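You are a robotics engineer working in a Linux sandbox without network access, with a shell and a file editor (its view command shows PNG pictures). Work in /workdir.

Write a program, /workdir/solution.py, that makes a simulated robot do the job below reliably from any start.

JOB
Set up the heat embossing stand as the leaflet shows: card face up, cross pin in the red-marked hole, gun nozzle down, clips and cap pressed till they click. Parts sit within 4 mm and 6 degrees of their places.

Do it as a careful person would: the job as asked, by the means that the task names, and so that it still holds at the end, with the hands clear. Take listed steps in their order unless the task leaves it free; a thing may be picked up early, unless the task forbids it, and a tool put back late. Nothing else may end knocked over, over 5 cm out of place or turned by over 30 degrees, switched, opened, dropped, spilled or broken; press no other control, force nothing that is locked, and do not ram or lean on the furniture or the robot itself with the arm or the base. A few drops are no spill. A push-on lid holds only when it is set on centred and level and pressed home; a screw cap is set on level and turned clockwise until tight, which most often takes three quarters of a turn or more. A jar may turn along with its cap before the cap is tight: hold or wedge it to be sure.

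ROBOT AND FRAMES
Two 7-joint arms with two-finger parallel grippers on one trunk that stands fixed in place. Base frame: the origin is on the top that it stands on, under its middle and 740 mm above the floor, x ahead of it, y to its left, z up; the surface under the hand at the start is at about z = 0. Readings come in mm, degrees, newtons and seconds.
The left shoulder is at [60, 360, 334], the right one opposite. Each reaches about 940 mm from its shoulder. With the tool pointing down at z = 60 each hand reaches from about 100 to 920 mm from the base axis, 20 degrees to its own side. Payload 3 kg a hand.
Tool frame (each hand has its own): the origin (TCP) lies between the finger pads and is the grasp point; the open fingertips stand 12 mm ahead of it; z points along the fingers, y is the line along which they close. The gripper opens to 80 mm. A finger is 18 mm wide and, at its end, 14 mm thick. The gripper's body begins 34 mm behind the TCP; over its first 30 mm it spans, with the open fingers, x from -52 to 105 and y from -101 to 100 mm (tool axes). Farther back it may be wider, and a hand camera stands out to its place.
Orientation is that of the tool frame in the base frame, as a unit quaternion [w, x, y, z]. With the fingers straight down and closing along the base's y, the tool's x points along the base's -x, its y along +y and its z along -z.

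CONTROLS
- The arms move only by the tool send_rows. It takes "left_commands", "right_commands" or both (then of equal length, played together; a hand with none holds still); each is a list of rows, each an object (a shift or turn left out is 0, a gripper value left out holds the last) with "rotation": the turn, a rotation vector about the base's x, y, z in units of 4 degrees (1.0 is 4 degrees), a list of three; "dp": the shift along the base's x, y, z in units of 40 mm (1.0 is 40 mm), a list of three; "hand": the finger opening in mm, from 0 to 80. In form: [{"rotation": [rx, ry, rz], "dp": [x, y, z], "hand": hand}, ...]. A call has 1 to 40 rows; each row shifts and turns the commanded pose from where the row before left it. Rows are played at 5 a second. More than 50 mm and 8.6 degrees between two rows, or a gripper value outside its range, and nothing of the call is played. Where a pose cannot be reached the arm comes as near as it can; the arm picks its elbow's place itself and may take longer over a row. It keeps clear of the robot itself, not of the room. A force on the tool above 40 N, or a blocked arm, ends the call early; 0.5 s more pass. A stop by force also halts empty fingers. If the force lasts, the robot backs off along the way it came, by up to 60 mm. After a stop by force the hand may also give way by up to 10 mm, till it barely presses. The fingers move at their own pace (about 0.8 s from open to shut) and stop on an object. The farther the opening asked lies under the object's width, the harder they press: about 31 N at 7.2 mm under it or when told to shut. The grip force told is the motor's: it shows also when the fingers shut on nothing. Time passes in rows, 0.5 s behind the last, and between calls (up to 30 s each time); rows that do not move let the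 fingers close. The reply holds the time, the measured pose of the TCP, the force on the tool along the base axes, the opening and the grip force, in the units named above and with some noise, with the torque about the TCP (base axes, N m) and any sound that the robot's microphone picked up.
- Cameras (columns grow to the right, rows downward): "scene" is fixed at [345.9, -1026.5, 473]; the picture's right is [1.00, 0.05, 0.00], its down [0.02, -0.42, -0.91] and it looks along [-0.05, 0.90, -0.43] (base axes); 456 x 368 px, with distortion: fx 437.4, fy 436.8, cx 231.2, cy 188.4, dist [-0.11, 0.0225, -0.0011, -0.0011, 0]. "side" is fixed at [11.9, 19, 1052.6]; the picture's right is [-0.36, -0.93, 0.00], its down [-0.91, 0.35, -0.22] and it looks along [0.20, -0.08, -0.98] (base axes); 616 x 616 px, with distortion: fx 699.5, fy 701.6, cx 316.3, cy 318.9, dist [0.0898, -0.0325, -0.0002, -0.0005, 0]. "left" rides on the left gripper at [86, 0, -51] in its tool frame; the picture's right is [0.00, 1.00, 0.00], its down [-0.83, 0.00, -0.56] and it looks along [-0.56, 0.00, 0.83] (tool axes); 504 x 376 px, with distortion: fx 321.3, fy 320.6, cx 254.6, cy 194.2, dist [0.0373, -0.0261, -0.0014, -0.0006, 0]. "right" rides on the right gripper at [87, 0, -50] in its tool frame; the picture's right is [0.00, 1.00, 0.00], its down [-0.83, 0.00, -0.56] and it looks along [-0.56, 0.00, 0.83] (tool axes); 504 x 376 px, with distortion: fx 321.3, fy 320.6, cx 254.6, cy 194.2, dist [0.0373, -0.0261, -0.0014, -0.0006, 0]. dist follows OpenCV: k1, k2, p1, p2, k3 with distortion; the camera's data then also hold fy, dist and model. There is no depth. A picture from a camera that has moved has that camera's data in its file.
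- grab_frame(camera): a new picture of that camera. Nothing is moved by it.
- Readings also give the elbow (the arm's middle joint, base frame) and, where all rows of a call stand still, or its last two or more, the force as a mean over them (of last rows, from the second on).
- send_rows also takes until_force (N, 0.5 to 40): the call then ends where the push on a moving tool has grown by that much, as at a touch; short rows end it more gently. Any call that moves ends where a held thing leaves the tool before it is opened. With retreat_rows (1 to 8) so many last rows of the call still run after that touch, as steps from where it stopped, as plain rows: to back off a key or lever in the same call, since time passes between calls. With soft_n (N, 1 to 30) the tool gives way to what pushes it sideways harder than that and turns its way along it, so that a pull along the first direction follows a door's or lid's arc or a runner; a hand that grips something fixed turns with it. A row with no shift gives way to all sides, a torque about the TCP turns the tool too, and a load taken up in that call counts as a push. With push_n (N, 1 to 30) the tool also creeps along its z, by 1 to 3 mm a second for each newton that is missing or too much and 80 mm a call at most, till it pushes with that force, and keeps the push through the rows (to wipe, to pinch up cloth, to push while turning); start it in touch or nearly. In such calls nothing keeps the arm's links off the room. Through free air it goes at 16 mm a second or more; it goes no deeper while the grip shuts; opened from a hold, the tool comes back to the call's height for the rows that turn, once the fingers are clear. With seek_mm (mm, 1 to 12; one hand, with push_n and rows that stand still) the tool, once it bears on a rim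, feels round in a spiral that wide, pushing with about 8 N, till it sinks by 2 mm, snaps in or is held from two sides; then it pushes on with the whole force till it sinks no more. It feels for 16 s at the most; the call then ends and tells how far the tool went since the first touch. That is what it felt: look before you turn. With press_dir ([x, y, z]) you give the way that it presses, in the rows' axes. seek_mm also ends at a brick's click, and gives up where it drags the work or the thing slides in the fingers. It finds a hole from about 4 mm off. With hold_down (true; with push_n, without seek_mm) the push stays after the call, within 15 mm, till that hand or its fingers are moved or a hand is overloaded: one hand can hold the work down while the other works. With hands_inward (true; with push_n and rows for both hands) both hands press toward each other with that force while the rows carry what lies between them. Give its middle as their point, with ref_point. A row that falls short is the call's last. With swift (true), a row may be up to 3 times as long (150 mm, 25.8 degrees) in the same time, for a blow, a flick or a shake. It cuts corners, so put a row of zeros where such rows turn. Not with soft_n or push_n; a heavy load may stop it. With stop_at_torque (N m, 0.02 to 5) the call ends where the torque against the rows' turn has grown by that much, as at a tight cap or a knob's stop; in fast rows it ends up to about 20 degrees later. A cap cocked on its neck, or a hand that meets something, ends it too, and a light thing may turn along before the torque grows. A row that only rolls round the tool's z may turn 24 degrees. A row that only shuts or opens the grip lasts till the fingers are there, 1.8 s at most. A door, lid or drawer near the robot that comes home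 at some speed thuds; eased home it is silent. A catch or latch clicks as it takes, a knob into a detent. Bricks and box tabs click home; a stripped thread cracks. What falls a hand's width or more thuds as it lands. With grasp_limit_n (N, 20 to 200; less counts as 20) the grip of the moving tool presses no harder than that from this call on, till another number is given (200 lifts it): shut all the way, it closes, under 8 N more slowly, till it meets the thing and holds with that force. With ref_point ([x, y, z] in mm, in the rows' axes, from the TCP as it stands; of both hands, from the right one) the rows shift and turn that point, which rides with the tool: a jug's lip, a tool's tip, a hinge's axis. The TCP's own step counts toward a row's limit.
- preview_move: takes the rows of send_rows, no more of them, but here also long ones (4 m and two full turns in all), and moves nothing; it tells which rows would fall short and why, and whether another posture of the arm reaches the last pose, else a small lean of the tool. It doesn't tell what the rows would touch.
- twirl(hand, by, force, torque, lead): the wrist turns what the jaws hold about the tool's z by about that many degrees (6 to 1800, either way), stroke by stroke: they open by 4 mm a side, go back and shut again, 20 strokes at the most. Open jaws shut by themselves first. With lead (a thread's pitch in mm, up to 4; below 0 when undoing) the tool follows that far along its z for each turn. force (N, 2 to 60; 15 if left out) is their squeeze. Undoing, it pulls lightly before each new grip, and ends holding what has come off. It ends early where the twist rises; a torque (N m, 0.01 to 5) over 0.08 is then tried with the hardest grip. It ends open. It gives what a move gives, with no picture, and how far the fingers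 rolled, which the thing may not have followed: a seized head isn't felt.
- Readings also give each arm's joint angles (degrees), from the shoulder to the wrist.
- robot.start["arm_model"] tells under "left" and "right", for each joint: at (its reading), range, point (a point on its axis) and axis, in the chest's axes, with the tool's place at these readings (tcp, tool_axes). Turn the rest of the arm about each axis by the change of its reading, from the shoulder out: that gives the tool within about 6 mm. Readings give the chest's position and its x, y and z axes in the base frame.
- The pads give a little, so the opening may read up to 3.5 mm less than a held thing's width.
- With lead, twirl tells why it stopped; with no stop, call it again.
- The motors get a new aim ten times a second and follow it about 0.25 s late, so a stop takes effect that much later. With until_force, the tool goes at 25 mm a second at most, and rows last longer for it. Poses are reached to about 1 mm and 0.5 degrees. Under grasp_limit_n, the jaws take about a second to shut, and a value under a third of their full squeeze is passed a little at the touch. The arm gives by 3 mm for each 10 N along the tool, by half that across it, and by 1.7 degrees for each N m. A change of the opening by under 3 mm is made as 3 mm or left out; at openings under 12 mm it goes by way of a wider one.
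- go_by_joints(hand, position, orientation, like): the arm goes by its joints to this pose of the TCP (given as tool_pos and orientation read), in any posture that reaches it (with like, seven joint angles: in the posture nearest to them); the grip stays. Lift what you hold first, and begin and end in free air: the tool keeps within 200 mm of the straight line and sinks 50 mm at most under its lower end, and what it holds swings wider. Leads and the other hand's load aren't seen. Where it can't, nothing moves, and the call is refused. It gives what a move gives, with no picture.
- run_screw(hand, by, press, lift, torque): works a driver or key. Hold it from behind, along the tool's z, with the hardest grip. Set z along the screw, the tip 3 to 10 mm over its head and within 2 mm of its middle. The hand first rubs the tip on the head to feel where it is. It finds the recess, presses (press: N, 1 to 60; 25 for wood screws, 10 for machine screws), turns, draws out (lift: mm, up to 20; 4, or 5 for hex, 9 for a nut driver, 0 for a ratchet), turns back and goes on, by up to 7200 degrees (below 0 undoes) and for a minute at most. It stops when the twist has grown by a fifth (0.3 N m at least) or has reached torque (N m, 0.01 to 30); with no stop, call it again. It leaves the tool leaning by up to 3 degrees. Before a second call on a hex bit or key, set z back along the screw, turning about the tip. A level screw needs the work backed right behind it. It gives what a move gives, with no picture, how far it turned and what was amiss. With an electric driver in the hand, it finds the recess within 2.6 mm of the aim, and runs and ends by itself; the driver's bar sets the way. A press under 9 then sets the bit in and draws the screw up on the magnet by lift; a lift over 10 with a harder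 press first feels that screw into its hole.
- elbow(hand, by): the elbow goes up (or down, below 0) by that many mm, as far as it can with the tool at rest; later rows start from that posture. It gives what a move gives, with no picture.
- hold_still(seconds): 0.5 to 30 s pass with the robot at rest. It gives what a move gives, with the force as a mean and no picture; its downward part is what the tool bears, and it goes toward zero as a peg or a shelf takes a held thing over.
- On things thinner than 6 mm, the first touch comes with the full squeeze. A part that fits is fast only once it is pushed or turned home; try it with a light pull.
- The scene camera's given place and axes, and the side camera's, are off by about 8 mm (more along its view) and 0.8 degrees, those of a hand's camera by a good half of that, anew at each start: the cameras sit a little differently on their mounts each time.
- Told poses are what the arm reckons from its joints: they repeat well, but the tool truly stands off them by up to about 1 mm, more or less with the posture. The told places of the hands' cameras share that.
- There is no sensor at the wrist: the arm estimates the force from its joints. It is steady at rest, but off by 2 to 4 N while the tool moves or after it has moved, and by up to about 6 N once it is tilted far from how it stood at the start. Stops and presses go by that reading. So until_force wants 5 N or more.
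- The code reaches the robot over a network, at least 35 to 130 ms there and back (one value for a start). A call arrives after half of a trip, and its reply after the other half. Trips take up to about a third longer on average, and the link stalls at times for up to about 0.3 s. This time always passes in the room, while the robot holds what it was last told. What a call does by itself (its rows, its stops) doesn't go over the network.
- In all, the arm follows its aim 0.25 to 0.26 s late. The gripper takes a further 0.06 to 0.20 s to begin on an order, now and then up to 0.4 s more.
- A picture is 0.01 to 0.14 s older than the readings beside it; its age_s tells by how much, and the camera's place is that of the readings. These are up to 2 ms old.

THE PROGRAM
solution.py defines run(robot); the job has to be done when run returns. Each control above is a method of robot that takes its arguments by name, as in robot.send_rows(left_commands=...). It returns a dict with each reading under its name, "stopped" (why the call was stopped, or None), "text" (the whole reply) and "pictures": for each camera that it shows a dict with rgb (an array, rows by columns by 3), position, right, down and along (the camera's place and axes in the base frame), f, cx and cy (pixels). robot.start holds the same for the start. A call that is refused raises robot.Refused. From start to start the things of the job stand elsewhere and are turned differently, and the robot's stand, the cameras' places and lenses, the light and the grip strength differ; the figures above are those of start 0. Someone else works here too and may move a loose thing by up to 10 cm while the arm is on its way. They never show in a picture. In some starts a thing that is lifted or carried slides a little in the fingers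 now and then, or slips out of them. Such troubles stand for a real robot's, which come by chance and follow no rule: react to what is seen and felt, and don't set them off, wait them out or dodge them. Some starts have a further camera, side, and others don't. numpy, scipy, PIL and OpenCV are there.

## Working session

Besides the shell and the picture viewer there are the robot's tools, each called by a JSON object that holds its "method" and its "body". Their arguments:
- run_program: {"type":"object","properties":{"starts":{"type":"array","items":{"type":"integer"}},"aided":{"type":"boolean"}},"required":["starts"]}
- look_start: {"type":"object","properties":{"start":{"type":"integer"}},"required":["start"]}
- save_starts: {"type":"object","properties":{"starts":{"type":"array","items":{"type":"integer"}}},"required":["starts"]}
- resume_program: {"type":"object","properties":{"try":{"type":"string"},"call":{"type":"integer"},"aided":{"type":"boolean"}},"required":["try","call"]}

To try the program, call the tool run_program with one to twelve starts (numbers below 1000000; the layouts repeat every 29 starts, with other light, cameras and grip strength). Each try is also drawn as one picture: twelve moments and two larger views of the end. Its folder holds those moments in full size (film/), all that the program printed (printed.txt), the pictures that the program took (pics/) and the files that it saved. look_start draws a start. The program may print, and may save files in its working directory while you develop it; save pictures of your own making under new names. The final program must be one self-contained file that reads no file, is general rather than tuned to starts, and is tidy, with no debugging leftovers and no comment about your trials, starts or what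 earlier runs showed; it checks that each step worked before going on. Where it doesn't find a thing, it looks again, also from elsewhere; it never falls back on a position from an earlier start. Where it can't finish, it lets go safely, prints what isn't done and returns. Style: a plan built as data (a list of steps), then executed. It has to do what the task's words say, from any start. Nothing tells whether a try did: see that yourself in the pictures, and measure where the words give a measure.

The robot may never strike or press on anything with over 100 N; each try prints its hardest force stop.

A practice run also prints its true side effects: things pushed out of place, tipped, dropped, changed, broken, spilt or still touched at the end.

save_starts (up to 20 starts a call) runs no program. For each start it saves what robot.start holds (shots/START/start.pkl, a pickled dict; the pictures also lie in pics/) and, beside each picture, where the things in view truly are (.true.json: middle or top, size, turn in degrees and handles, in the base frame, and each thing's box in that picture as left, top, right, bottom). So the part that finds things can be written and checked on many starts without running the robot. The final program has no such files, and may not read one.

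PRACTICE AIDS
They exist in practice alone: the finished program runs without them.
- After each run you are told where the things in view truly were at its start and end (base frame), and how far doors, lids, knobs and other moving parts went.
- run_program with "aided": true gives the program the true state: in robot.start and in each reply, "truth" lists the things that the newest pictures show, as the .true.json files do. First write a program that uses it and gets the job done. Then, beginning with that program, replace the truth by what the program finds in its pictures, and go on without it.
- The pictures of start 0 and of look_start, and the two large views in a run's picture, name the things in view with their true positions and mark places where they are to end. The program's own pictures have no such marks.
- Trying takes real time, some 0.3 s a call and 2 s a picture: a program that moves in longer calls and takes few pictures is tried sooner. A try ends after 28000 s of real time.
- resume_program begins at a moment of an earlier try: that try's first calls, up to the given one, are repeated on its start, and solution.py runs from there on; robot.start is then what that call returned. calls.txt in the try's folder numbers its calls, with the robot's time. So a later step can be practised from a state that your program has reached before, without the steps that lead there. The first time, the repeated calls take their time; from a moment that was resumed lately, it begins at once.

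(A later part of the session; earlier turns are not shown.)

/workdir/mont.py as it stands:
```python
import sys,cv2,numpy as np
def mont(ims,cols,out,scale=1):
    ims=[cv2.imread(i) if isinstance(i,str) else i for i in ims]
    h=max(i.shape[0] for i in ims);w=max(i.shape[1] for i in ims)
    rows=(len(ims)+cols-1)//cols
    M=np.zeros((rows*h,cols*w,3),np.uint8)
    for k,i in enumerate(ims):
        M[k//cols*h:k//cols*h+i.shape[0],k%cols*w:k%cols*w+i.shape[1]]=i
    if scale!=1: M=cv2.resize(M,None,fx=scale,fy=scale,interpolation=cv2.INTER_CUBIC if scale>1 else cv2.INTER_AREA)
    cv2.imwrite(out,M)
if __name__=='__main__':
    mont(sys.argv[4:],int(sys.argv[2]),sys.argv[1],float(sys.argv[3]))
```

```bash
cd /workdir; cat shape.py meas.py tab.py; cat solution.py | tail -80
```

```text
from meas import *
from geo import *
from mont import mont
def Tm(p):
    return Rot.from_rotvec(np.radians(p[3:6])).as_matrix(),np.array(p[:3])
def finger_mask(uv): return (uv[:,1]>265)&(abs(uv[:,0]-252)>100)|(uv[:,0]<6)|(uv[:,0]>497)|(uv[:,1]<6)|(uv[:,1]>369)
def fit(par,free,scene,views,Rs=(10,6,4,3,2,2),sig=None,thr=8):
    "scene(par)-> list of (solids,R,p); views: list of (pic,camkey)"
    par=dict(par); x0=np.array([par[k] for k in free],float)
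    def pts(par,j,key):
        c=np.array([par[key+str(i)] for i in range(6)]); _,eye=cam(j,c); out=[]
        jj=dict(j); jj['f']=j['f']*(1+par.get(key+'f',0)/100); jj['fy']=j['fy']*(1+par.get(key+'f',0)/100)
        for solids,R,p in scene(par):
            P,T,ok=sample(solids,(eye-p)@R); out.append((P@R.T+p,T@R.T,ok))
        P,T,ok=[np.concatenate(x) for x in zip(*out)]
        uv=proj(jj,c,P); t=unit(proj(jj,c,P+0.1*T)-uv); n=t[:,::-1]*[1,-1]
        dep=(P-eye)@j['R'][:,2]
        return uv,n,ok&~finger_mask(uv)&(dep>30)&(np.linalg.norm(((P-eye)@j['R'])[:,:2],axis=1)<1.1*dep)
    for R in Rs:
        obs=[]
        for j,key in views:
            uv,n,ok=pts(par,j,key); d,g=search(j['rgb'].astype(np.float32),np.where(ok[:,None],uv,0),n,R)
            ok&=g>thr; obs.append((ok,(uv+d[:,None]*n)[ok],n[ok],np.minimum(1,g[ok]/25)))
        def res(x):
            q=dict(par); q.update(zip(free,x))
            r=[((pts(q,j,key)[0][ok]-tg)*n).sum(1)*w for (j,key),(ok,tg,n,w) in zip(views,obs)]
            return np.concatenate(r+[(x-x0)*0.1])
        s=least_squares(res,[par[k] for k in free],loss='cauchy',f_scale=max(0.4,R/5),max_nfev=6,diff_step=None,x_scale=1.0)
        par.update(zip(free,s.x))
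    r=res(s.x); cov=np.linalg.inv(s.jac.T@s.jac)
    print('n',len(r),'med',np.median(abs(r)).round(3)); print(' '.join(f'{k}={par[k]:.2f}±{0.4*cov[i,i]**.5:.2f}' for i,k in enumerate(free)))
    ims=[]
    for j,key in views:
        uv,n,ok=pts(par,j,key); 
        if ok.sum()<3: continue
        lo=np.maximum(uv[ok].min(0)-15,0).astype(int); hi=np.minimum(uv[ok].max(0)+15,[504,376]).astype(int); S=620/max(hi-lo)
        im=(255*(j['rgb'][lo[1]:hi[1],lo[0]:hi[0],::-1]/255.)**.7).astype(np.uint8); im=cv2.resize(im,None,fx=S,fy=S,interpolation=cv2.INTER_CUBIC)
        for q in uv[ok]: cv2.circle(im,tuple(((q-lo+.5)*S*4-2).astype(int)),5,(0,255,0),-1,cv2.LINE_AA,2)
        ims.append(im)
    return par,ims
def cams(*keys): return {k+str(i):0 for k in keys for i in range(6)}
def base(p):
    S=[box(0,0,0,p['h'],150,230,bevel=p['bv'],n=64),box(p['cx'],p['cy'],p['h'],p['ch'],p['co'],p['co'],hole=p['ci'],show='ts')]
    for k in (-1,0,1): S.append(tube(k*p['rs'],p['ry'],p['h'],p['rh'],p['ro'],hole=p['ri']))
    for k in (-1,1):
        y=p['ty']+k*p['sy']
        S+=[box(p['tx'],p['ty']+k*p['by'],p['h'],p['bh'],p['ba'],p['bb'],show='t',n=16),tube(p['tx'],y,p['bh'],p['sh'],p['sd'],show='t',n=20),tube(p['tx'],y,p['sh'],p['ph'],p['pd'],show='t',n=8)]
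        for m in (-1,1): S.append(box(p['tx']+m*p['ux'],p['ty']+k*p['uy'],p['h'],p['uh'],3,12,show='t',n=8))
    return S
BP=dict(h=12,bv=0.5,cx=48,cy=35,ch=44,co=31.5,ci=21.5,rs=50,ry=-86,rh=21,ro=41,ri=32,tx=-28,ty=35,sy=53,by=53,bh=17,ba=40,bb=16,sh=22,sd=16,ph=29,pd=6,ux=31,uy=36,uh=15)
# offline measuring tools
import numpy as np, cv2, json, glob
from scipy.spatial.transform import Rotation as Rot
from scipy.optimize import least_squares
def load(f):
    j=json.load(open(f[:-4]+'.json')); j['rgb']=cv2.imread(f)[:,:,::-1].copy()
    R=np.array([j['right'],j['down'],j['along']]).T; u,_,v=np.linalg.svd(R); j['R']=u@v; j['p']=np.array(j['position']); j['name']=f
    return j
def pic(run,n): return load(glob.glob(f'runs/{run}*/pics/{n:03d}_*.png')[0])
def cam(j,c):
    return j['R']@Rot.from_rotvec(np.radians(c[3:6])).as_matrix(), j['p']+j['R']@c[:3]
def proj(j,c,P):
    R,p=cam(j,c); X=(np.atleast_2d(P)-p)@R; x=X[:,0]/X[:,2]; y=X[:,1]/X[:,2]
    k1,k2,p1,p2,k3=j['dist']; r2=x*x+y*y; s=1+k1*r2+k2*r2*r2
    return np.c_[j['f']*(x*s+2*p1*x*y+p2*(r2+2*x*x))+j['cx'], j['fy']*(y*s+p1*(r2+2*y*y)+2*p2*x*y)+j['cy']]
def ortho(j,c,z,x0,x1,y0,y1,s=6):
    xs=np.arange(x1,x0,-1/s); ys=np.arange(y1,y0,-1/s); X,Y=np.meshgrid(xs,ys,indexing='ij')
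    uv=proj(j,c,np.c_[X.ravel(),Y.ravel(),np.full(X.size,z)]).astype(np.float32).reshape(*X.shape,2)
    return cv2.remap(j['rgb'],uv[...,0],uv[...,1],cv2.INTER_CUBIC)
import json,glob,pickle,sys,os
import numpy as np
def truth(s):
    d={}
    for f in glob.glob(f'shots/{s}/pics/*.true.json'):
        for t in json.load(open(f))['things']:
            d[(t['name'],tuple(t['centre']))]=t
    return list(d.values())
if __name__=='__main__':
  names=['stand base','purple project board','heat stand leaflet','square column','holder arm','powdered card','white tile','cross pin','cordless heat gun','column cap','red clip','gold powder pot','silver powder pot','copper powder pot']
  T={s:truth(s) for s in range(40) if os.path.exists(f'shots/{s}')}
  for n in names:
    print(n)
    for s in range(31):
        if s not in T: continue
        print('  ',s,' | '.join(f"{[int(v) for v in t['centre']]} y{t['yaw']:.0f} t{t['tilt']}" for t in T[s] if t['name']==n),end=';')
    print()
  print({t['name'] for s in T for t in T[s]})
  for s in T:
    st=pickle.load(open(f'shots/{s}/start.pkl','rb'))
    print(s,list(st['pictures']),st['left_tool_pos'],st['right_tool_pos'],st['chest position'],np.round(st['pictures']['scene']['position']),np.round(st['pictures']['side']['position']) if 'side' in st['pictures'] else None, st['pictures']['left']['rgb'].shape,st['pictures']['left']['f'])
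class B:
    def __init__(s,robot):
        s.r=robot; s.st=dict(robot.start)
    def upd(s,r):
        s.st.update(r); return r
    def pose(s,h): return np.array(s.st[h+'_tool_pos'],float),qR(s.st[h+'_orientation'])
    def rows(s,p0,R0,p,R,step=40,ang=7,hand=None):
        rv=np.degrees(Rot.from_matrix(R@R0.T).as_rotvec()); d=np.array(p,float)-p0
        n=int(max(1,np.ceil(np.linalg.norm(d)/step),np.ceil(np.linalg.norm(rv)/ang)))
        row={'dp':list(d/n/40),'rotation':list(rv/n/4)}
        if hand is not None: row['hand']=hand
        return [dict(row) for _ in range(n)]
    def send(s,h,rows,**kw):
        for i in range(0,len(rows),40):
            r=s.upd(s.r.send_rows(**{h+'_commands':rows[i:i+40]},**kw))
            if r['stopped']: print('STOP',h,r['stopped'][:70]); break
        return r
    def move(s,h,p,R=None,step=40,ang=7,hand=None,**kw):
        p0,R0=s.pose(h)
        if R is None: R=R0
        r=s.send(h,s.rows(p0,R0,p,R,step,ang,hand),**kw)
        p1,R1=s.pose(h)
        e=np.linalg.norm(p1-p); a=np.degrees(Rot.from_matrix(R@R1.T).magnitude())
        if e>2 or a>1.5: print('  off',h,np.round(p),np.round(p1-p,1),round(a,1))
        return r
    def fine(s,h,p,R=None,tol=0.25,**kw):
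        if R is None: R=s.pose(h)[1]
        s.move(h,p,R,**kw); log=[]
        for i in range(4):
            p1,R1=s.pose(h); e=p1-p; a=np.degrees(Rot.from_matrix(R@R1.T).magnitude()); log.append((np.round(e,1).tolist(),round(float(a),2)))
            if np.linalg.norm(e)<tol and a<0.2 or i==3: break
            s.send(h,s.rows(p1,R1,p,R)+[{}]*2)
        print('   fine',log)
    def look(s,h,target,R,dist):
        p=np.array(target,float)-R@(CAMA*dist+CAMP)
        s.move(h,p,R); return s.shot(h)
    def shot(s,h):
        return s.upd(s.r.grab_frame(camera=h))['pictures'][h]
    def grip(s,h,w,n=1,**kw):
        return s.send(h,[{'hand':w}]*n,**kw)
    def truth(s,name):
        return [t for t in s.st['truth'] if t['name']==name]
    def say(s,h,tag=''):
        t=s.st; extra=[l for l in t['text'].split('\n') if not l.startswith(('left_','right_','t:','chest',h+' joints'))]
        print(tag,'t',t['t'],t[h+'_tool_pos'],'F',t[h+'_contact_force'],'M',t[h+'_wrist_torque'],'gap',t[h+'_finger_gap'],t[h+'_finger_force'],extra)
    def tr(s,*names):
        s.upd(s.r.grab_frame(camera='scene'))
        for t in s.st['truth']:
            if any(n in t['name'] for n in names): print('   T',t['name'],t['centre'],t['yaw'],t['tilt'],t['foot_top_z'])
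def Z(yaw,tilt=0): return rot('z',yaw)@rot('y',tilt)@DOWN
def run(robot):
    b=B(robot)
    B0=np.array([430,-100,0.])
    h='left'
    b.move(h,[400,0,220]); b.fine(h,[400,250,260],Z(0))
    h='right'
    for C,P in (([235,-192,9],[0,-86,0]),([225,-139,9],[-50,-86,0])):
        C=np.array(C,float); P=B0+P+[0,0,23]
        b.move(h,C+[0,0,150],Z(20),hand=55); b.fine(h,C+[0,0,65],Z(20)); b.shot(h); b.fine(h,C+[0,0,35],step=10)
        b.grip(h,0,grasp_limit_n=40); b.say(h,'grip pot')
        b.move(h,C+[0,0,120]); b.move(h,P+[0,0,100],Z(0)); b.fine(h,P+[0,0,50],Z(0)); b.shot(h); b.tr('pot')
        b.move(h,P+[0,0,32],step=1,until_force=6); b.say(h,'touch'); b.tr('pot')
        b.grip(h,45,3); b.fine(h,P+[0,0,120]); b.tr('pot')
    b.move(h,[400,-350,250],Z(0))
    h='left'
    C=np.array([490,85,9.]); P=B0+[48,35,23]
    b.move(h,C+[0,0,230],Z(0),hand=50); b.fine(h,C+[0,0,190],Z(0)); b.shot(h); b.fine(h,C+[0,0,138],step=10)
    b.grip(h,0,grasp_limit_n=60); b.say(h,'grip col')
    b.move(h,C+[0,0,200],step=15); b.say(h,'up'); b.fine(h,P+[0,0,138+40],Z(0)); b.shot(h); b.tr('square')
    b.move(h,P+[0,0,130],step=1.5,until_force=8); b.say(h,'touch'); b.tr('square'); b.shot(h)
    b.grip(h,45,3); b.fine(h,P+[0,0,220]); b.tr('square','base'); b.shot(h)
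    b.move(h,[400,250,280],Z(0))
    h='right'
    C=np.array([406,-288-28+8-2.5,25.5]); R=Z(-90,40)
    b.move(h,C+[0,0,150],R,hand=45); b.say(h,str(b.st[h+'_joint angles'])); b.fine(h,C+[0,0,30],R); b.shot(h); b.fine(h,C,R,step=8)
    b.grip(h,0,grasp_limit_n=100); b.say(h,'grip pin'); b.shot(h)
    b.move(h,C+[0,0,100]); b.shot(h); b.tr('pin')
    P=B0+[48,35-17.3-8-2.5,23+87+7.5]
    b.fine(h,P+[0,-42,0],R); b.say(h,str(b.st[h+'_joint angles'])); b.shot(h); b.tr('pin','square')
    b.move(h,P,R,step=1.5,until_force=6); b.say(h,'in'); b.shot(h); b.tr('pin','square')
```

View /workdir/start0/pics/000_side.png

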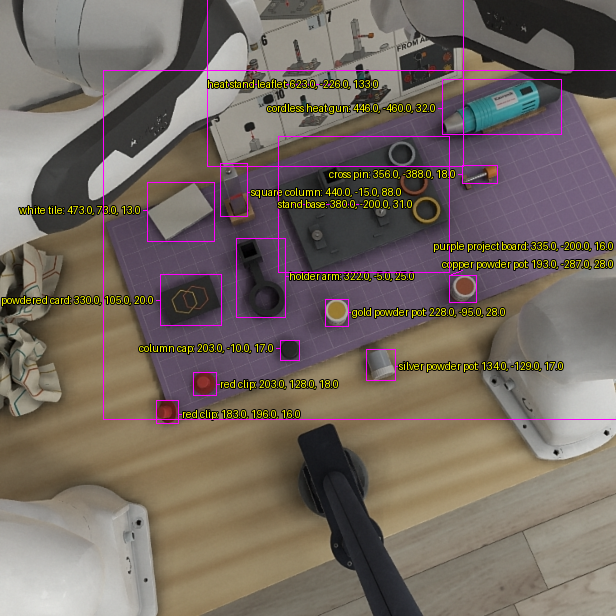

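View /workdir/start0/pics/000_scene.png

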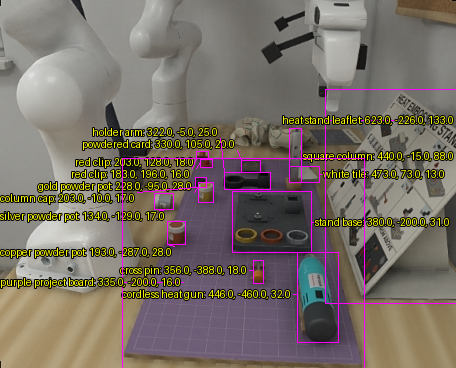

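```bash
cd /workdir; python3 tab.py; ls runs/008_start1 runs/008_start1/*; cat shots/1/pics/000_left.true.json | head -c 2500
```

```text
stand base
   0 [380, -200, 31] y-90 t0;   1 [430, -100, 31] y-90 t0;   2 [430, -100, 31] y-90 t0;   3 [430, -100, 31] y-90 t0;   4 [430, -50, 31] y-90 t0;   5 [380, -50, 31] y-90 t0;   6 [430, -100, 31] y-90 t0;   7 [430, -150, 31] y-90 t0;   8 [430, -100, 31] y-90 t0;   9 [430, -200, 31] y-90 t0;   10 [430, -100, 31] y-90 t0;   11 [430, -100, 31] y-90 t0;   12 [430, -200, 31] y-90 t0;   13 [430, 0, 31] y-90 t0;   14 [430, -150, 31] y-90 t0;   15 [430, -100, 31] y-90 t0;   16 [430, -100, 31] y-90 t0;   17 [430, -50, 31] y-90 t0;   18 [430, -100, 31] y-90 t0;   19 [380, -150, 31] y-90 t0;   20 [380, -50, 31] y-90 t0;   21 [430, -100, 31] y-90 t0;   22 [380, -50, 31] y-90 t0;   23 [430, -100, 31] y-90 t0;   24 [380, -100, 31] y-90 t0;   25 [430, -100, 31] y-90 t0;   26 [380, -50, 31] y-90 t0;   27 [380, -50, 31] y-90 t0;   28 [380, -100, 31] y-90 t0;   29 [380, -200, 31] y-90 t0;   30 [430, -100, 31] y-90 t0;
purple project board
   0 [335, -200, 16] y-90 t0;   1 [385, -100, 16] y-90 t0;   2 [385, -100, 16] y-90 t0;   3 ;   4 [385, -50, 16] y-90 t0;   5 [335, -50, 16] y-90 t0;   6 [385, -100, 16] y-90 t0;   7 [385, -150, 16] y-90 t0;   8 [385, -100, 16] y-90 t0;   9 [385, -200, 16] y-90 t0;   10 [385, -100, 16] y-90 t0;   11 [385, -100, 16] y-90 t0;   12 [385, -200, 16] y-90 t0;   13 ;   14 [385, -150, 16] y-90 t0;   15 [385, -100, 16] y-90 t0;   16 [385, -100, 16] y-90 t0;   17 [385, -50, 16] y-90 t0;   18 [385, -100, 16] y-90 t0;   19 [335, -150, 16] y-90 t0;   20 ;   21 [385, -100, 16] y-90 t0;   22 [335, -50, 16] y-90 t0;   23 [385, -100, 16] y-90 t0;   24 [335, -100, 16] y-90 t0;   25 [385, -100, 16] y-90 t0;   26 [335, -50, 16] y-90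 t0;   27 ;   28 ;   29 [335, -200, 16] y-90 t0;   30 [385, -100, 16] y-90 t0;
heat stand leaflet
   0 [623, -226, 133] y-89 t0;   1 [676, -145, 133] y-89 t0;   2 [685, -142, 133] y-90 t0;   3 [682, -119, 133] y-91 t0;   4 [674, -55, 133] y-90 t0;   5 [621, -129, 133] y-92 t0;   6 [676, -143, 133] y-92 t0;   7 [674, -102, 133] y-87 t0;   8 [668, -86, 133] y-89 t0;   9 [676, -253, 133] y-89 t0;   10 [672, -71, 133] y-92 t0;   11 [675, -66, 133] y-89 t0;   12 [679, -175, 133] y-92 t0;   13 [664, 41, 133] y-90 t0;   14 [671, -180, 133] y-92 t0;   15 [670, -125, 133] y-92 t0;   16 [670, -100, 133] y-90 t0;   17 [670, -50, 133] y-90 t0;   18 [669, -22, 133] y-91 t0;   19 [615, -153, 133] y-90 t0;   20 [615, -50, 133] y-90 t0;   21 [677, -113, 133] y-91 t0;   22 [629, 37, 133] y-90 t0;   23 [676, -102, 133] y-91 t0;   24 [620, -122, 133] y-90 t0;   25 [671, -115, 133] y-92 t0;   26 [625, -102, 133] y-91 t0;   27 [615, -62, 133] y-90 t0;   28 [624, -103, 133] y-89 t0;   29 [623, -226, 133] y-89 t0;   30 [676, -145, 133] y-89 t0;
square column
   0 [440, -15, 88] y-90 t0;   1 [490, 85, 88] y-90 t0;   2 [490, 85, 88] y-90 t0;   3 [490, 85, 88] y-90 t0;   4 [490, 135, 88] y-90 t0;   5 [440, 135, 88] y-90 t0;   6 [490, 85, 88] y-90 t0;   7 [490, 35, 88] y-90 t0;   8 [490, 85, 88] y-90 t0;   9 [490, -15, 88] y-90 t0;   10 [490, 85, 88] y-90 t0;   11 [490, 85, 88] y-90 t0;   12 [490, -15, 88] y-90 t0;   13 [490, 185, 88] y-90 t0;   14 [490, 35, 88] y-90 t0;   15 [490, 85, 88] y-90 t0;   16 [490, 85, 88] y-90 t0;   17 [490, 135, 88] y-90 t0;   18 [490, 85, 88] y-90 t0;   19 [440, 35, 88] y-90 t0;   20 [440, 135, 88] y-90 t0;   21 [490, 85, 88] y-90 t0;   22 [440, 135, 88] y-90 t0;   23 [490, 85, 88] y-90 t0;   24 [440, 85, 88] y-90 t0;   25 [490, 85, 88] y-90 t0;   26 [440, 135, 88] y-90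 t0;   27 [440, 135, 88] y-90 t0;   28 [440, 85, 88] y-90 t0;   29 [440, -15, 88] y-90 t0;   30 [490, 85, 88] y-90 t0;
holder arm
   0 [322, -5, 25] y-90 t0;   1 [372, 95, 25] y-90 t0;   2 [372, 95, 25] y-90 t0;   3 [372, 95, 25] y-90 t0;   4 [372, 145, 25] y-90 t0;   5 [321, 145, 25] y-90 t0;   6 [372, 95, 25] y-90 t0;   7 [372, 45, 25] y-90 t0;   8 [372, 95, 25] y-90 t0;   9 [395, -19, 25] y66 t0;   10 [372, 95, 25] y-90 t0;   11 [372, 95, 25] y-90 t0;   12 [372, -5, 25] y-90 t0;   13 [388, 159, 25] y-87 t0;   14 [372, 45, 25] y-90 t0;   15 [372, 95, 25] y-90 t0;   16 [372, 95, 25] y-90 t0;   17 [372, 145, 25] y-90 t0;   18 [372, 95, 25] y-90 t0;   19 [322, 45, 25] y-90 t0;   20 [322, 145, 25] y-90 t0;   21 [372, 95, 25] y-90 t0;   22 [322, 145, 25] y-90 t0;   23 [378, 93, 25] y70 t0;   24 [322, 95, 25] y-90 t0;   25 [372, 95, 25] y-90 t0;   26 [358, 171, 25] y-92 t0;   27 [322, 145, 25] y-90 t0;   28 [333, 76, 25] y-104 t0;   29 [322, -5, 25] y-90 t0;   30 [372, 95, 25] y-90 t0;
powdered card
   0 [330, 105, 20] y-90 t0;   1 [380, 205, 20] y-90 t0;   2 [380, 205, 20] y-90 t0;   3 [380, 205, 20] y-90 t0;   4 [380, 255, 20] y-90 t0;   5 [330, 255, 20] y-90 t0;   6 [380, 205, 20] y-90 t0;   7 [380, 155, 20] y-90 t0;   8 [380, 205, 20] y-90 t0;   9 [380, 105, 20] y-90 t0;   10 [380, 205, 20] y-90 t0;   11 [380, 205, 20] y-90 t0;   12 [380, 105, 20] y-90 t0;   13 [380, 305, 20] y-90 t0;   14 [380, 155, 20] y-90 t0;   15 [380, 205, 20] y-90 t0;   16 [380, 205, 20] y-90 t0;   17 [380, 255, 20] y-90 t0;   18 [380, 205, 20] y-90 t0;   19 [330, 155, 20] y-90 t0;   20 [330, 255, 20] y-90 t0;   21 [380, 205, 20] y-90 t0;   22 [330, 255, 20] y-90 t0;   23 [380, 205, 20] y-90 t0;   24 [330, 205, 20] y-90 t0;   25 [380, 205, 20] y-90 t0;   26 [330, 255, 20] y-90 t0;   27 [330, 255,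 20] y-90 t0;   28 [330, 205, 20] y-90 t0;   29 [330, 105, 20] y-90 t0;   30 [380, 205, 20] y-90 t0;
white tile
   0 [473, 73, 13] y103 t0;   1 [549, 155, 13] y175 t0;   2 [513, 240, 13] y54 t0;   3 [453, 302, 11] y-90 t9;   4 [472, 333, 13] y-97 t0;   5 [494, 300, 13] y67 t0;   6 [545, 177, 13] y83 t0;   7 [504, 207, 13] y-20 t0;   8 [542, 230, 13] y-55 t0;   9 [537, 160, 13] y28 t0;   10 [474, 159, 13] y95 t0;   11 [458, 304, 11] y-126 t8;   12 [495, 57, 13] y179 t0;   13 [476, 271, 13] y88 t0;   14 [552, 151, 13] y-139 t10;   15 [380, 296, 12] y96 t10;   16 [558, 230, 12] y-164 t9;   17 [485, 355, 11] y117 t8;   18 [504, 280, 13] y-22 t0;   19 [514, 122, 11] y-166 t8;   20 [472, 291, 13] y-125 t0;   21 [560, 245, 11] y-117 t9;   22 [469, 310, 13] y-69 t0;   23 [373, 298, 12] y-61 t9;   24 [407, 223, 13] y105 t0;   25 [506, 273, 13] y-131 t0;   26 [416, 331, 13] y118 t0;   27 [321, 318, 13] y180 t0;   28 [443, 247, 13] y-172 t0;   29 [473, 73, 13] y103 t0;   30 [549, 155, 13] y175 t0;
cross pin
   0 [356, -388, 18] y152 t91;   1 [406, -288, 18] y152 t91;   2 [405, -288, 18] y152 t91;   3 [405, -288, 18] y152 t91;   4 [405, -238, 18] y152 t91;   5 [356, -238, 18] y152 t91;   6 [405, -288, 18] y152 t91;   7 [405, -338, 18] y152 t91;   8 [405, -288, 18] y152 t91;   9 [406, -388, 18] y152 t91;   10 [405, -288, 18] y152 t91;   11 [405, -288, 18] y152 t91;   12 [406, -388, 18] y152 t91;   13 [405, -188, 18] y152 t91;   14 [405, -338, 18] y152 t91;   15 [406, -288, 18] y152 t91;   16 [405, -288, 18] y152 t91;   17 [405, -238, 18] y152 t91;   18 [405, -288, 18] y152 t91;   19 [355, -338, 18] y152 t91;   20 [355, -238, 18] y152 t91;   21 [405, -288, 18] y152 t91;   22 [355, -238, 18] y152 t91;   23 [405, -288, 18] y152 t91;   24 [355, -288, 18] y152 t91;   25 [405, -288, 18] y152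 t91;   26 [355, -238, 18] y152 t91;   27 [355, -238, 18] y152 t91;   28 [355, -288, 18] y152 t91;   29 [356, -388, 18] y152 t91;   30 [405, -288, 18] y152 t91;
cordless heat gun
   0 [446, -460, 32] y-180 t90;   1 [496, -360, 32] y-180 t90;   2 [496, -360, 32] y-180 t90;   3 [496, -360, 32] y-180 t90;   4 [496, -310, 32] y-180 t90;   5 [446, -310, 32] y-180 t90;   6 [496, -360, 32] y-180 t90;   7 [496, -410, 32] y-180 t90;   8 [496, -360, 32] y-180 t90;   9 [496, -460, 32] y-180 t90;   10 [496, -360, 32] y-180 t90;   11 [496, -360, 32] y-180 t90;   12 [496, -460, 32] y-180 t90;   13 [496, -260, 32] y-180 t90;   14 [496, -410, 32] y-180 t90;   15 [496, -360, 32] y-180 t90;   16 [496, -360, 32] y-180 t90;   17 [496, -310, 32] y-180 t90;   18 [496, -360, 32] y-180 t90;   19 [446, -410, 32] y-180 t90;   20 [446, -310, 32] y-180 t90;   21 [496, -360, 32] y-180 t90;   22 [446, -310, 32] y-180 t90;   23 [496, -360, 32] y-180 t90;   24 [446, -360, 32] y-180 t90;   25 [496, -360, 32] y-180 t90;   26 [446, -310, 32] y-180 t90;   27 [446, -310, 32] y-180 t90;   28 [446, -360, 32] y-180 t90;   29 [446, -460, 32] y-180 t90;   30 [496, -360, 32] y-180 t90;
column cap
   0 [203, -10, 17] y178 t0;   1 [251, 53, 17] y21 t0;   2 [211, 15, 13] y1 t27;   3 [221, 12, 17] y-70 t0;   4 [238, 153, 17] y-109 t0;   5 [89, 135, 8] y145 t0;   6 [136, 56, 8] y49 t0;   7 [209, 31, 13] y145 t24;   8 [168, 75, 8] y125 t0;   9 [242, -81, 17] y-69 t0;   10 [319, -24, 17] y-126 t0;   11 [256, 46, 17] y-80 t0;   12 [324, -218, 17] y0 t0;   13 [125, 116, 8] y4 t0;   14 [236, 0, 17] y41 t0;   15 [227, 43, 17] y-88 t0;   16 [322, 6, 17] y92 t0;   17 [299, 63, 17] y-13 t0;   18 [213, 43, 14] y-144 t33;   19 [208, -17, 17] y39 t0;   20 [102, 79, 8] y9 t0;   21 [308, 26, 17] y2 t0;   22 [204, 132, 17] y33 t0;   23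 [120, 49, 8] y45 t0;   24 [160, 74, 13] y-92 t25;   25 [187, 12, 8] y14 t0;   26 [205, 141, 17] y35 t0;   27 [113, 121, 8] y170 t0;   28 [199, -269, 17] y180 t0;   29 [203, -10, 17] y178 t0;   30 [251, 53, 17] y21 t0;
red clip
   0 [203, 128, 18] y111 t0 | [183, 196, 16] y162 t32;   1 [184, 184, 9] y178 t0 | [306, 264, 18] y46 t0;   2 [208, 236, 14] y13 t20 | [293, 189, 18] y-14 t0;   3 [244, 237, 18] y16 t0 | [178, 119, 9] y7 t0;   4 [239, 286, 18] y10 t0 | [292, 385, 9] y-134 t0;   5 [164, 255, 16] y-25 t33 | [239, 346, 16] y-139 t30;   6 [175, 185, 9] y174 t0 | [167, 269, 9] y-29 t0;   7 [163, 141, 9] y-28 t0 | [237, 217, 18] y135 t0;   8 [231, 207, 18] y-170 t0 | [268, 287, 18] y120 t0;   9 [227, 121, 18] y-69 t0 | [299, 196, 16] y-140 t30;   10 [242, 254, 18] y-178 t0 | [309, 244, 18] y-90 t0;   11 [257, 249, 18] y-141 t0 | [269, 120, 18] y-105 t0;   12 [177, 85, 9] y-76 t0 | [291, 106, 18] y-73 t0;   13 [272, 342, 18] y83 t0 | [275, 397, 16] y11 t27;   14 [271, 206, 18] y14 t0 | [213, 92, 16] y115 t28;   15 [170, 197, 9] y-132 t0 | [303, 259, 18] y52 t0;   16 [163, 171, 9] y125 t0 | [227, 275, 18] y-75 t0;   17 [268, 229, 18] y81 t0 | [222, 331, 18] y-103 t0;   18 [171, 237, 9] y16 t0 | [285, 191, 18] y47 t0;   19 [210, 174, 18] y28 t0 | [210, 63, 18] y-62 t0;   20 [215, 262, 18] y-57 t0 | [117, 164, 9] y180 t0;   21 [258, 203, 18] y-123 t0 | [297, 338, 9] y13 t0;   22 [213, 206, 18] y-67 t0 | [184, 329, 18] y-65 t0;   23 [171, 211, 9] y146 t0 | [258, 298, 15] y-9 t26;   24 [117, 205, 9] y-67 t0 | [164, 280, 16] y170 t29;   25 [168, 200, 9] y-139 t0 | [223, 117, 18] y126 t0;   26 [230, 270, 18] y-90 t0 | [115, 173, 9] y-65 t0;   27 [176, 257, 18] y123 t0 | [261, 234, 18] y34 t0;   28 [171, 231, 18] y47 t0 | [82, 147, 9] y149 t0;   29 [203, 128, 18] y111 t0 | [183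, 196, 16] y162 t32;   30 [184, 184, 9] y178 t0 | [306, 264, 18] y46 t0;
gold powder pot
   0 [228, -95, 28] y-109 t0;   1 [225, -139, 28] y-62 t0;   2 [302, -46, 28] y-70 t0;   3 [234, -180, 28] y124 t0;   4 [175, -68, 17] y-108 t88;   5 [132, -139, 17] y108 t88;   6 [183, -25, 17] y-88 t88;   7 [280, -94, 28] y-147 t0;   8 [174, -155, 17] y-102 t88;   9 [306, -118, 28] y-153 t0;   10 [242, -170, 28] y-24 t0;   11 [202, 3, 19] y70 t0;   12 [298, -107, 28] y-70 t0;   13 [290, 46, 28] y135 t0;   14 [199, -58, 19] y164 t0;   15 [140, 6, 19] y-85 t0;   16 [182, -146, 17] y85 t88;   17 [301, -46, 28] y154 t0;   18 [282, -141, 28] y27 t0;   19 [248, -182, 28] y-160 t0;   20 [247, 1, 28] y-119 t0;   21 [178, 1, 19] y-77 t0;   22 [126, -38, 17] y-90 t88;   23 [203, -116, 19] y-149 t0;   24 [244, -89, 28] y35 t0;   25 [184, -44, 17] y91 t88;   26 [224, 7, 28] y11 t0;   27 [246, 12, 28] y-157 t0;   28 [150, -56, 19] y-150 t0;   29 [228, -95, 28] y-109 t0;   30 [225, -139, 28] y-62 t0;
silver powder pot
   0 [134, -129, 17] y-92 t88;   1 [164, -110, 19] y80 t0;   2 [235, -126, 28] y143 t0;   3 [242, -76, 28] y89 t0;   4 [272, -97, 28] y105 t0;   5 [211, 30, 28] y63 t0;   6 [237, -109, 28] y-34 t0;   7 [245, -240, 28] y90 t0;   8 [274, -38, 28] y26 t0;   9 [201, -264, 23] y148 t18;   10 [297, -147, 28] y94 t0;   11 [276, -148, 28] y88 t0;   12 [248, -224, 28] y170 t0;   13 [201, 8, 19] y-84 t0;   14 [230, -137, 28] y-144 t0;   15 [245, -18, 28] y140 t0;   16 [291, -97, 28] y134 t0;   17 [180, 56, 17] y88 t88;   18 [272, -205, 28] y13 t0;   19 [132, -198, 17] y85 t88;   20 [188, -87, 28] y-44 t0;   21 [289, -159, 28] y159 t0;   22 [201, 53, 28] y169 t0;   23 [275, -174, 28] y-59 t0;   24 [146, -78, 19] y-100 t0;   25 [262, -187, 28] y35 t0;   26 [126, -117, 17] y-107 t88;   27 [224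, -153, 28] y-4 t0;   28 [235, -8, 28] y180 t0;   29 [134, -129, 17] y-92 t88;   30 [164, -110, 19] y80 t0;
copper powder pot
   0 [193, -287, 28] y-112 t0;   1 [235, -192, 28] y-88 t0;   2 [181, -44, 19] y-38 t0;   3 [305, -176, 28] y116 t0;   4 [202, 36, 19] y-154 t0;   5 [145, 4, 19] y-100 t0;   6 [305, -9, 28] y4 t0;   7 [197, -83, 19] y-136 t0;   8 [179, -57, 17] y78 t88;   9 [228, -202, 28] y12 t0;   10 [177, -101, 17] y104 t88;   11 [221, -166, 28] y21 t0;   12 [182, -308, 17] y-87 t88;   13 [197, 73, 19] y-137 t0;   14 [297, -55, 28] y-56 t0;   15 [309, -203, 28] y-73 t0;   16 [199, -206, 19] y113 t0;   17 [305, 11, 28] y85 t0;   18 [197, -168, 19] y154 t0;   19 [134, -74, 17] y-105 t88;   20 [151, -23, 23] y22 t19;   21 [305, -32, 28] y110 t0;   22 [128, -159, 19] y-79 t0;   23 [200, -39, 23] y-71 t18;   24 [245, -199, 28] y-155 t0;   25 [281, -24, 28] y98 t0;   26 [200, -49, 28] y64 t0;   27 [147, -153, 19] y-54 t0;   28 [183, -139, 28] y-114 t0;   29 [193, -287, 28] y-112 t0;   30 [235, -192, 28] y-88 t0;
{'purple project board', 'silver powder pot', 'copper powder pot', 'red clip', 'square column', 'heat stand leaflet', 'stand base', 'gold powder pot', 'holder arm', 'white tile', 'cross pin', 'cordless heat gun', 'powdered card', 'napkin', 'patterned paper pad', 'column cap'}
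0 ['scene', 'right', 'left', 'side'] [485.3, 4.2, 337.4] [458.0, -322.0, 314.0] [-0.1, -0.0, 334.0] [  346. -1026.   473.] [  12.   19. 1053.] (376, 504, 3) 321.3
1 ['scene', 'right', 'left', 'side'] [524.5, 196.0, 260.1] [627.7, -295.1, 350.7] [0.0, -0.0, 333.9] [ 114. -892.  550.] [  -6.   20. 1037.] (376, 504, 3) 321.3
2 ['scene', 'right', 'left', 'side'] [583.5, 198.5, 300.1] [502.7, -242.0, 303.2] [0.0, -0.1, 334.0] [ 181. -943.  463.] [  49.   78. 1057.] (376, 504, 3) 321.3
3 ['scene', 'right', 'left', 'side'] [566.9, 285.7, 273.1] [545.3, -285.8, 348.4] [0.1, -0.1, 333.7] [ 349. -925.  489.] [ -22.  100. 1046.] (376, 504, 3) 321.3
4 ['scene', 'right', 'left', 'side'] [537.7, 291.0, 349.2] [509.3, -129.2, 350.8] [0.1, -0.2, 334.0] [  184. -1248.   479.] [-229. -120. 1370.] (376, 504, 3) 321.3
5 ['scene', 'right', 'left', 'side'] [504.0, 311.1, 325.8] [552.5, -171.1, 332.1] [-0.1, -0.1, 334.0] [ 448. -860.  465.] [ -28. -157. 1052.] (376, 504, 3) 321.3
6 ['scene', 'right', 'left', 'side'] [547.9, 240.2, 321.5] [489.2, -190.6, 316.9] [0.1, -0.1, 334.0] [ 378. -970.  382.] [   2.   84. 1056.] (376, 504, 3) 321.3
7 ['scene', 'right', 'left', 'side'] [622.5, 181.1, 249.6] [494.5, -311.7, 284.0] [-0.1, -0.2, 334.1] [  67. -994.  405.] [ -33.  199. 1373.] (376, 504, 3) 321.3
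8 ['scene', 'right', 'left', 'side'] [529.6, 181.6, 284.3] [584.5, -294.4, 308.6] [-0.1, 0.0, 333.9] [ 170. -924.  500.] [ -72. -160. 1400.] (376, 504, 3) 321.3
9 ['scene', 'right', 'left', 'side'] [619.1, 77.2, 289.5] [510.3, -309.3, 310.6] [0.1, -0.0, 333.9] [ 116. -997.  507.] [ 114.  104. 1036.] (376, 504, 3) 321.3
10 ['scene', 'right', 'left', 'side'] [577.2, 194.9, 259.4] [481.2, -227.5, 302.5] [0.1, -0.1, 334.0] [ 190. -946.  472.] [  90.  110. 1051.] (376, 504, 3) 321.3
11 ['scene', 'right', 'left', 'side'] [527.3, 287.5, 290.7] [605.8, -225.7, 306.0] [0.1, -0.1, 334.0] [ 344. -962.  355.] [ -49.   24. 1057.] (376, 504, 3) 321.3
12 ['scene', 'right', 'left', 'side'] [555.9, 67.8, 286.2] [438.2, -445.9, 358.2] [-0.1, -0.1, 334.0] [   90. -1047.   454.] [ 153.   62. 1041.] (376, 504, 3) 321.3
13 ['scene', 'right', 'left', 'side'] [546.7, 390.3, 287.7] [617.0, -101.5, 313.6] [0.1, 0.2, 334.1] [  321. -1157.   558.] [ 103.   39. 1057.] (376, 504, 3) 321.3
14 ['scene', 'right', 'left', 'side'] [623.5, 128.7, 256.6] [548.8, -292.7, 275.9] [-0.0, -0.2, 333.9] [ 556. -955.  436.] [ -24.   30. 1012.] (376, 504, 3) 321.3
15 ['scene', 'right', 'left', 'side'] [636.3, 275.6, 298.1] [477.6, -194.2, 304.3] [0.1, -0.1, 334.0] [ 362. -982.  383.] [-190.  142. 1393.] (376, 504, 3) 321.3
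16 ['scene', 'right', 'left', 'side'] [563.4, 206.0, 262.7] [545.4, -319.8, 281.9] [0.1, -0.0, 334.0] [ 115. -908.  549.] [  64.    5. 1078.] (376, 504, 3) 321.3
17 ['scene', 'right', 'left', 'side'] [464.2, 312.8, 307.6] [632.8, -177.9, 299.5] [-0.1, 0.0, 334.0] [-92.  -1. 884.] [ 204. -106. 1085.] (376, 504, 3) 321.3
18 ['scene', 'right', 'left', 'side'] [644.1, 189.0, 258.0] [557.4, -279.4, 253.4] [-0.0, -0.1, 333.8] [ 184. -946.  441.] [ -43.   18. 1414.] (376, 504, 3) 321.3
19 ['scene', 'right', 'left', 'side'] [547.1, 119.0, 283.5] [544.0, -366.6, 321.7] [-0.0, -0.0, 334.0] [ 588. -935.  462.] [ -13.  -68. 1031.] (376, 504, 3) 321.3
20 ['scene', 'right', 'left', 'side'] [606.1, 309.1, 252.9] [596.7, -149.0, 330.1] [-0.1, 0.1, 333.9] [-95.   0. 882.] [  77.   40. 1430.] (376, 504, 3) 321.3
21 ['scene', 'right', 'left', 'side'] [582.7, 289.8, 278.3] [480.8, -222.8, 332.5] [-0.0, -0.1, 334.0] [ 157. -929.  488.] [ -22.   41. 1076.] (376, 504, 3) 321.3
22 ['scene', 'right', 'left', 'side'] [464.0, 234.9, 328.4] [557.0, -152.6, 328.4] [-0.1, 0.1, 334.0] [ 432. -890.  373.] [   8.  -41. 1071.] (376, 504, 3) 321.3
23 ['scene', 'right', 'left', 'side'] [504.9, 224.0, 316.6] [563.7, -275.3, 262.7] [-0.0, -0.0, 333.9] [  81. -954.  403.] [ -37.  -57. 1085.] (376, 504, 3) 321.3
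24 ['scene', 'right', 'left', 'side'] [554.8, 238.4, 286.3] [504.4, -257.8, 250.2] [0.1, 0.1, 334.0] [  299. -1252.   656.] [ -10.  -91. 1079.] (376, 504, 3) 321.3
25 ['scene', 'right', 'left', 'side'] [533.6, 201.9, 278.6] [558.2, -163.4, 276.8] [-0.2, -0.1, 334.1] [ 673. -821.  532.] [   6.  -41. 1090.] (376, 504, 3) 321.3
26 ['scene', 'right', 'left', 'side'] [499.8, 294.7, 308.8] [513.0, -151.2, 300.4] [0.0, -0.1, 334.0] [  511. -1220.   430.] [ -16. -170. 1045.] (376, 504, 3) 321.3
27 ['scene', 'right', 'left', 'side'] [574.3, 381.2, 290.5] [584.9, -162.0, 320.9] [-0.0, 0.0, 333.9] [  550. -1201.   642.] [   4.  -66. 1109.] (376, 504, 3) 321.3
28 ['scene', 'right', 'left', 'side'] [516.6, 204.8, 305.6] [615.0, -230.2, 343.1] [0.1, 0.2, 334.2] [ 504. -939.  372.] [  20.  -92. 1062.] (376, 504, 3) 321.3
29 ['scene', 'right', 'left', 'side'] [596.9, 35.6, 350.2] [458.8, -449.6, 333.2] [0.1, 0.1, 333.9] [  616. -1281.   628.] [ -48.  -85. 1020.] (376, 504, 3) 321.3
30 ['scene', 'right', 'left', 'side'] [601.8, 197.7, 266.8] [436.5, -272.1, 334.3] [0.1, 0.1, 334.0] [ 108. -965.  337.] [ 114.   61. 1072.] (376, 504, 3) 321.3
31 ['scene', 'right', 'left', 'side'] [565.6, 257.3, 303.3] [523.8, -235.0, 267.9] [-0.1, 0.2, 334.0] [  444. -1305.   428.] [ -82. -123. 1026.] (376, 504, 3) 321.3
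32 ['scene', 'right', 'left', 'side'] [604.8, 214.5, 357.2] [528.5, -235.5, 256.6] [-0.1, 0.1, 334.0] [ 128. -902.  499.] [ -10.   31. 1051.] (376, 504, 3) 321.3
33 ['scene', 'right', 'left', 'side'] [608.3, 344.2, 304.8] [572.5, -145.4, 258.2] [-0.1, -0.0, 334.0] [  372. -1230.   518.] [ 2.40e+01 -1.00e+00  1.08e+03] (376, 504, 3) 321.3
34 ['scene', 'right', 'left', 'side'] [487.9, 275.4, 273.2] [544.9, -161.4, 267.0] [-0.0, 0.1, 334.2] [ 203. -907.  399.] [ -59.  -59. 1056.] (376, 504, 3) 321.3
35 ['scene', 'right', 'left', 'side'] [588.6, 257.2, 340.1] [491.7, -289.3, 338.2] [-0.1, -0.0, 334.1] [ 566. -929.  441.] [ 114.   12. 1110.] (376, 504, 3) 321.3
36 ['scene', 'right', 'left', 'side'] [663.7, 138.4, 254.7] [475.8, -238.4, 306.2] [-0.1, 0.0, 334.0] [  241. -1021.   324.] [  46.    7. 1050.] (376, 504, 3) 321.3
37 ['scene', 'right', 'left', 'side'] [625.5, 188.3, 264.7] [530.3, -234.6, 342.5] [-0.1, 0.0, 334.1] [ 280. -950.  406.] [ -57.  -64. 1022.] (376, 504, 3) 321.3
38 ['scene', 'right', 'left', 'side'] [663.3, 137.7, 322.4] [523.1, -405.7, 283.6] [0.2, -0.0, 334.0] [  240. -1415.   399.] [  49. -893.  683.] (376, 504, 3) 321.3
39 ['scene', 'right', 'left', 'side'] [567.9, 233.3, 292.9] [487.8, -241.1, 336.1] [-0.0, -0.0, 334.2] [  27. -936.  389.] [ 147.   65. 1071.] (376, 504, 3) 321.3
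runs/008_start1/calls.txt
runs/008_start1/film.png
runs/008_start1/printed.txt
runs/008_start1/solution.py

runs/008_start1:
calls.txt
film
film.png
pics
printed.txt
solution.py

runs/008_start1/film:
00_0s.png
01_18s.png
02_43s.png
03_60s.png
04_78s.png
05_95s.png
06_112s.png
07_137s.png
08_150s.png
09_172s.png
10_205s.png
11_214s.png

runs/008_start1/pics:
083_scene.json
083_scene.png
096_right.json
096_right.png
110_right.json
110_right.png
111_scene.json
111_scene.png
113_scene.json
113_scene.png
118_scene.json
118_scene.png
125_right.json
125_right.png
136_right.json
136_right.png
137_scene.json
137_scene.png
139_scene.json
139_scene.png
145_scene.json
145_scene.png
153_left.json
153_left.png
165_left.json
165_left.png
166_scene.json
166_scene.png
168_scene.json
168_scene.png
169_left.json
169_left.png
175_scene.json
175_scene.png
176_left.json
176_left.png
184_right.json
184_right.png
190_right.json
190_right.png
192_right.json
192_right.png
193_scene.json
193_scene.png
198_right.json
198_right.png
199_scene.json
199_scene.png
201_right.json
201_right.png
202_scene.json
202_scene.png
{"time_s": 0.0, "things": [{"name": "gold powder pot", "centre": [225.0, -139.0, 28.0], "size": [34.0, 34.0, 38.0], "yaw": -62.0, "tilt": 0, "foot_top_z": [9.0, 47.0]}, {"name": "copper powder pot", "centre": [235.0, -192.0, 28.0], "size": [34.0, 34.0, 38.0], "yaw": -88.0, "tilt": 0, "foot_top_z": [9.0, 47.0]}, {"name": "silver powder pot", "centre": [164.0, -110.0, 19.0], "size": [34.0, 34.0, 38.0], "yaw": 80.0, "tilt": 0, "foot_top_z": [0.0, 38.0]}, {"name": "white tile", "centre": [549.0, 155.0, 13.0], "size": [88.0, 56.0, 8.0], "yaw": 175.0, "tilt": 0, "foot_top_z": [9.0, 17.0], "box": [177, 57, 246, 160]}, {"name": "powdered card", "centre": [380.0, 205.0, 20.0], "size": [80.0, 54.0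, 3.0], "yaw": -90.0, "tilt": 0, "foot_top_z": [18.0, 21.0]}, {"name": "square column", "centre": [490.0, 85.0, 88.0], "size": [20.0, 20.0, 158.0], "yaw": -90.0, "tilt": 0, "foot_top_z": [9.0, 167.0], "box": [-7, 28, 127, 121]}, {"name": "cross pin", "centre": [406.0, -288.0, 18.0], "size": [18.0, 18.0, 56.0], "yaw": 152.0, "tilt": 91, "foot_top_z": [8.0, 28.0]}, {"name": "holder arm", "centre": [372.0, 95.0, 25.0], "size": [54.0, 118.0, 32.0], "yaw": -90.0, "tilt": 0, "foot_top_z": [9.0, 41.0]}, {"name": "cordless heat gun", "centre": [496.0, -360.0, 32.0], "size": [46.0, 46.0, 190.0], "yaw": -180.0, "tilt": 90, "foot_top_z": [9.0, 56.0]}, {"name": "red clip", "centre": [184.0, 184.0, 9.0], "size": [34.0, 34.0, 18.0], "yaw": 178.0, "tilt": 0, "foot_top_z": [0.0, 18.0]}, {"name": "red clip", "centre": [306.0, 264.0, 18.0], "size": [34.0, 34.0, 18.0], "yaw": 46.0, "tilt": 0, "foot_top_z": [9.0, 27.0]}, {"name": "column cap", "centre": [251.0, 53.0, 17.0], "size": [28.0, 28.0, 16.0], "yaw": 21.0, "tilt": 0, "foot_top_z": [9.0, 25.0]}, {"name": "heat stand leaflet", "centre": [676.0, -145.0, 133.0], "size": [420.0, 193.0, 265.0], "yaw": -89.0, "tilt": 0, "foot_top_z": [0.0, 265.0], "box": [-7, 137, 157, 381]}, {"name": "napkin", "centre": [431.0, 461.0, 27.0], "corners": [[306.0, 441.0, 8.0], [522.0, 366.0, 8.0], [581.0, 447.0, 15.0], [329.0, 567.0, 45.0]], "top_z": 71.0, "own_corners": [[329.0, 567.0, 45.0], [367.0, 430.0, 0.0], [522.0, 366.0, 8.0], [581.0, 447.0, 15.0]], "lies_open": 0.23, "box": [453, 17, 515, 146]}, {"name": "stand base", "centre": [430.0, -100.0, 31.0], "size": [230.0, 150.0, 44.0], "yaw": -90.0, "tilt": 0, "foot_top_z": [9.0, 53.0], "box": [-7, -1, 34, 62]}, {"name": "purple project board", "centre": [385.0, -100.0, 16.0], "size": [780.0, 330.0, 31.0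], "
```

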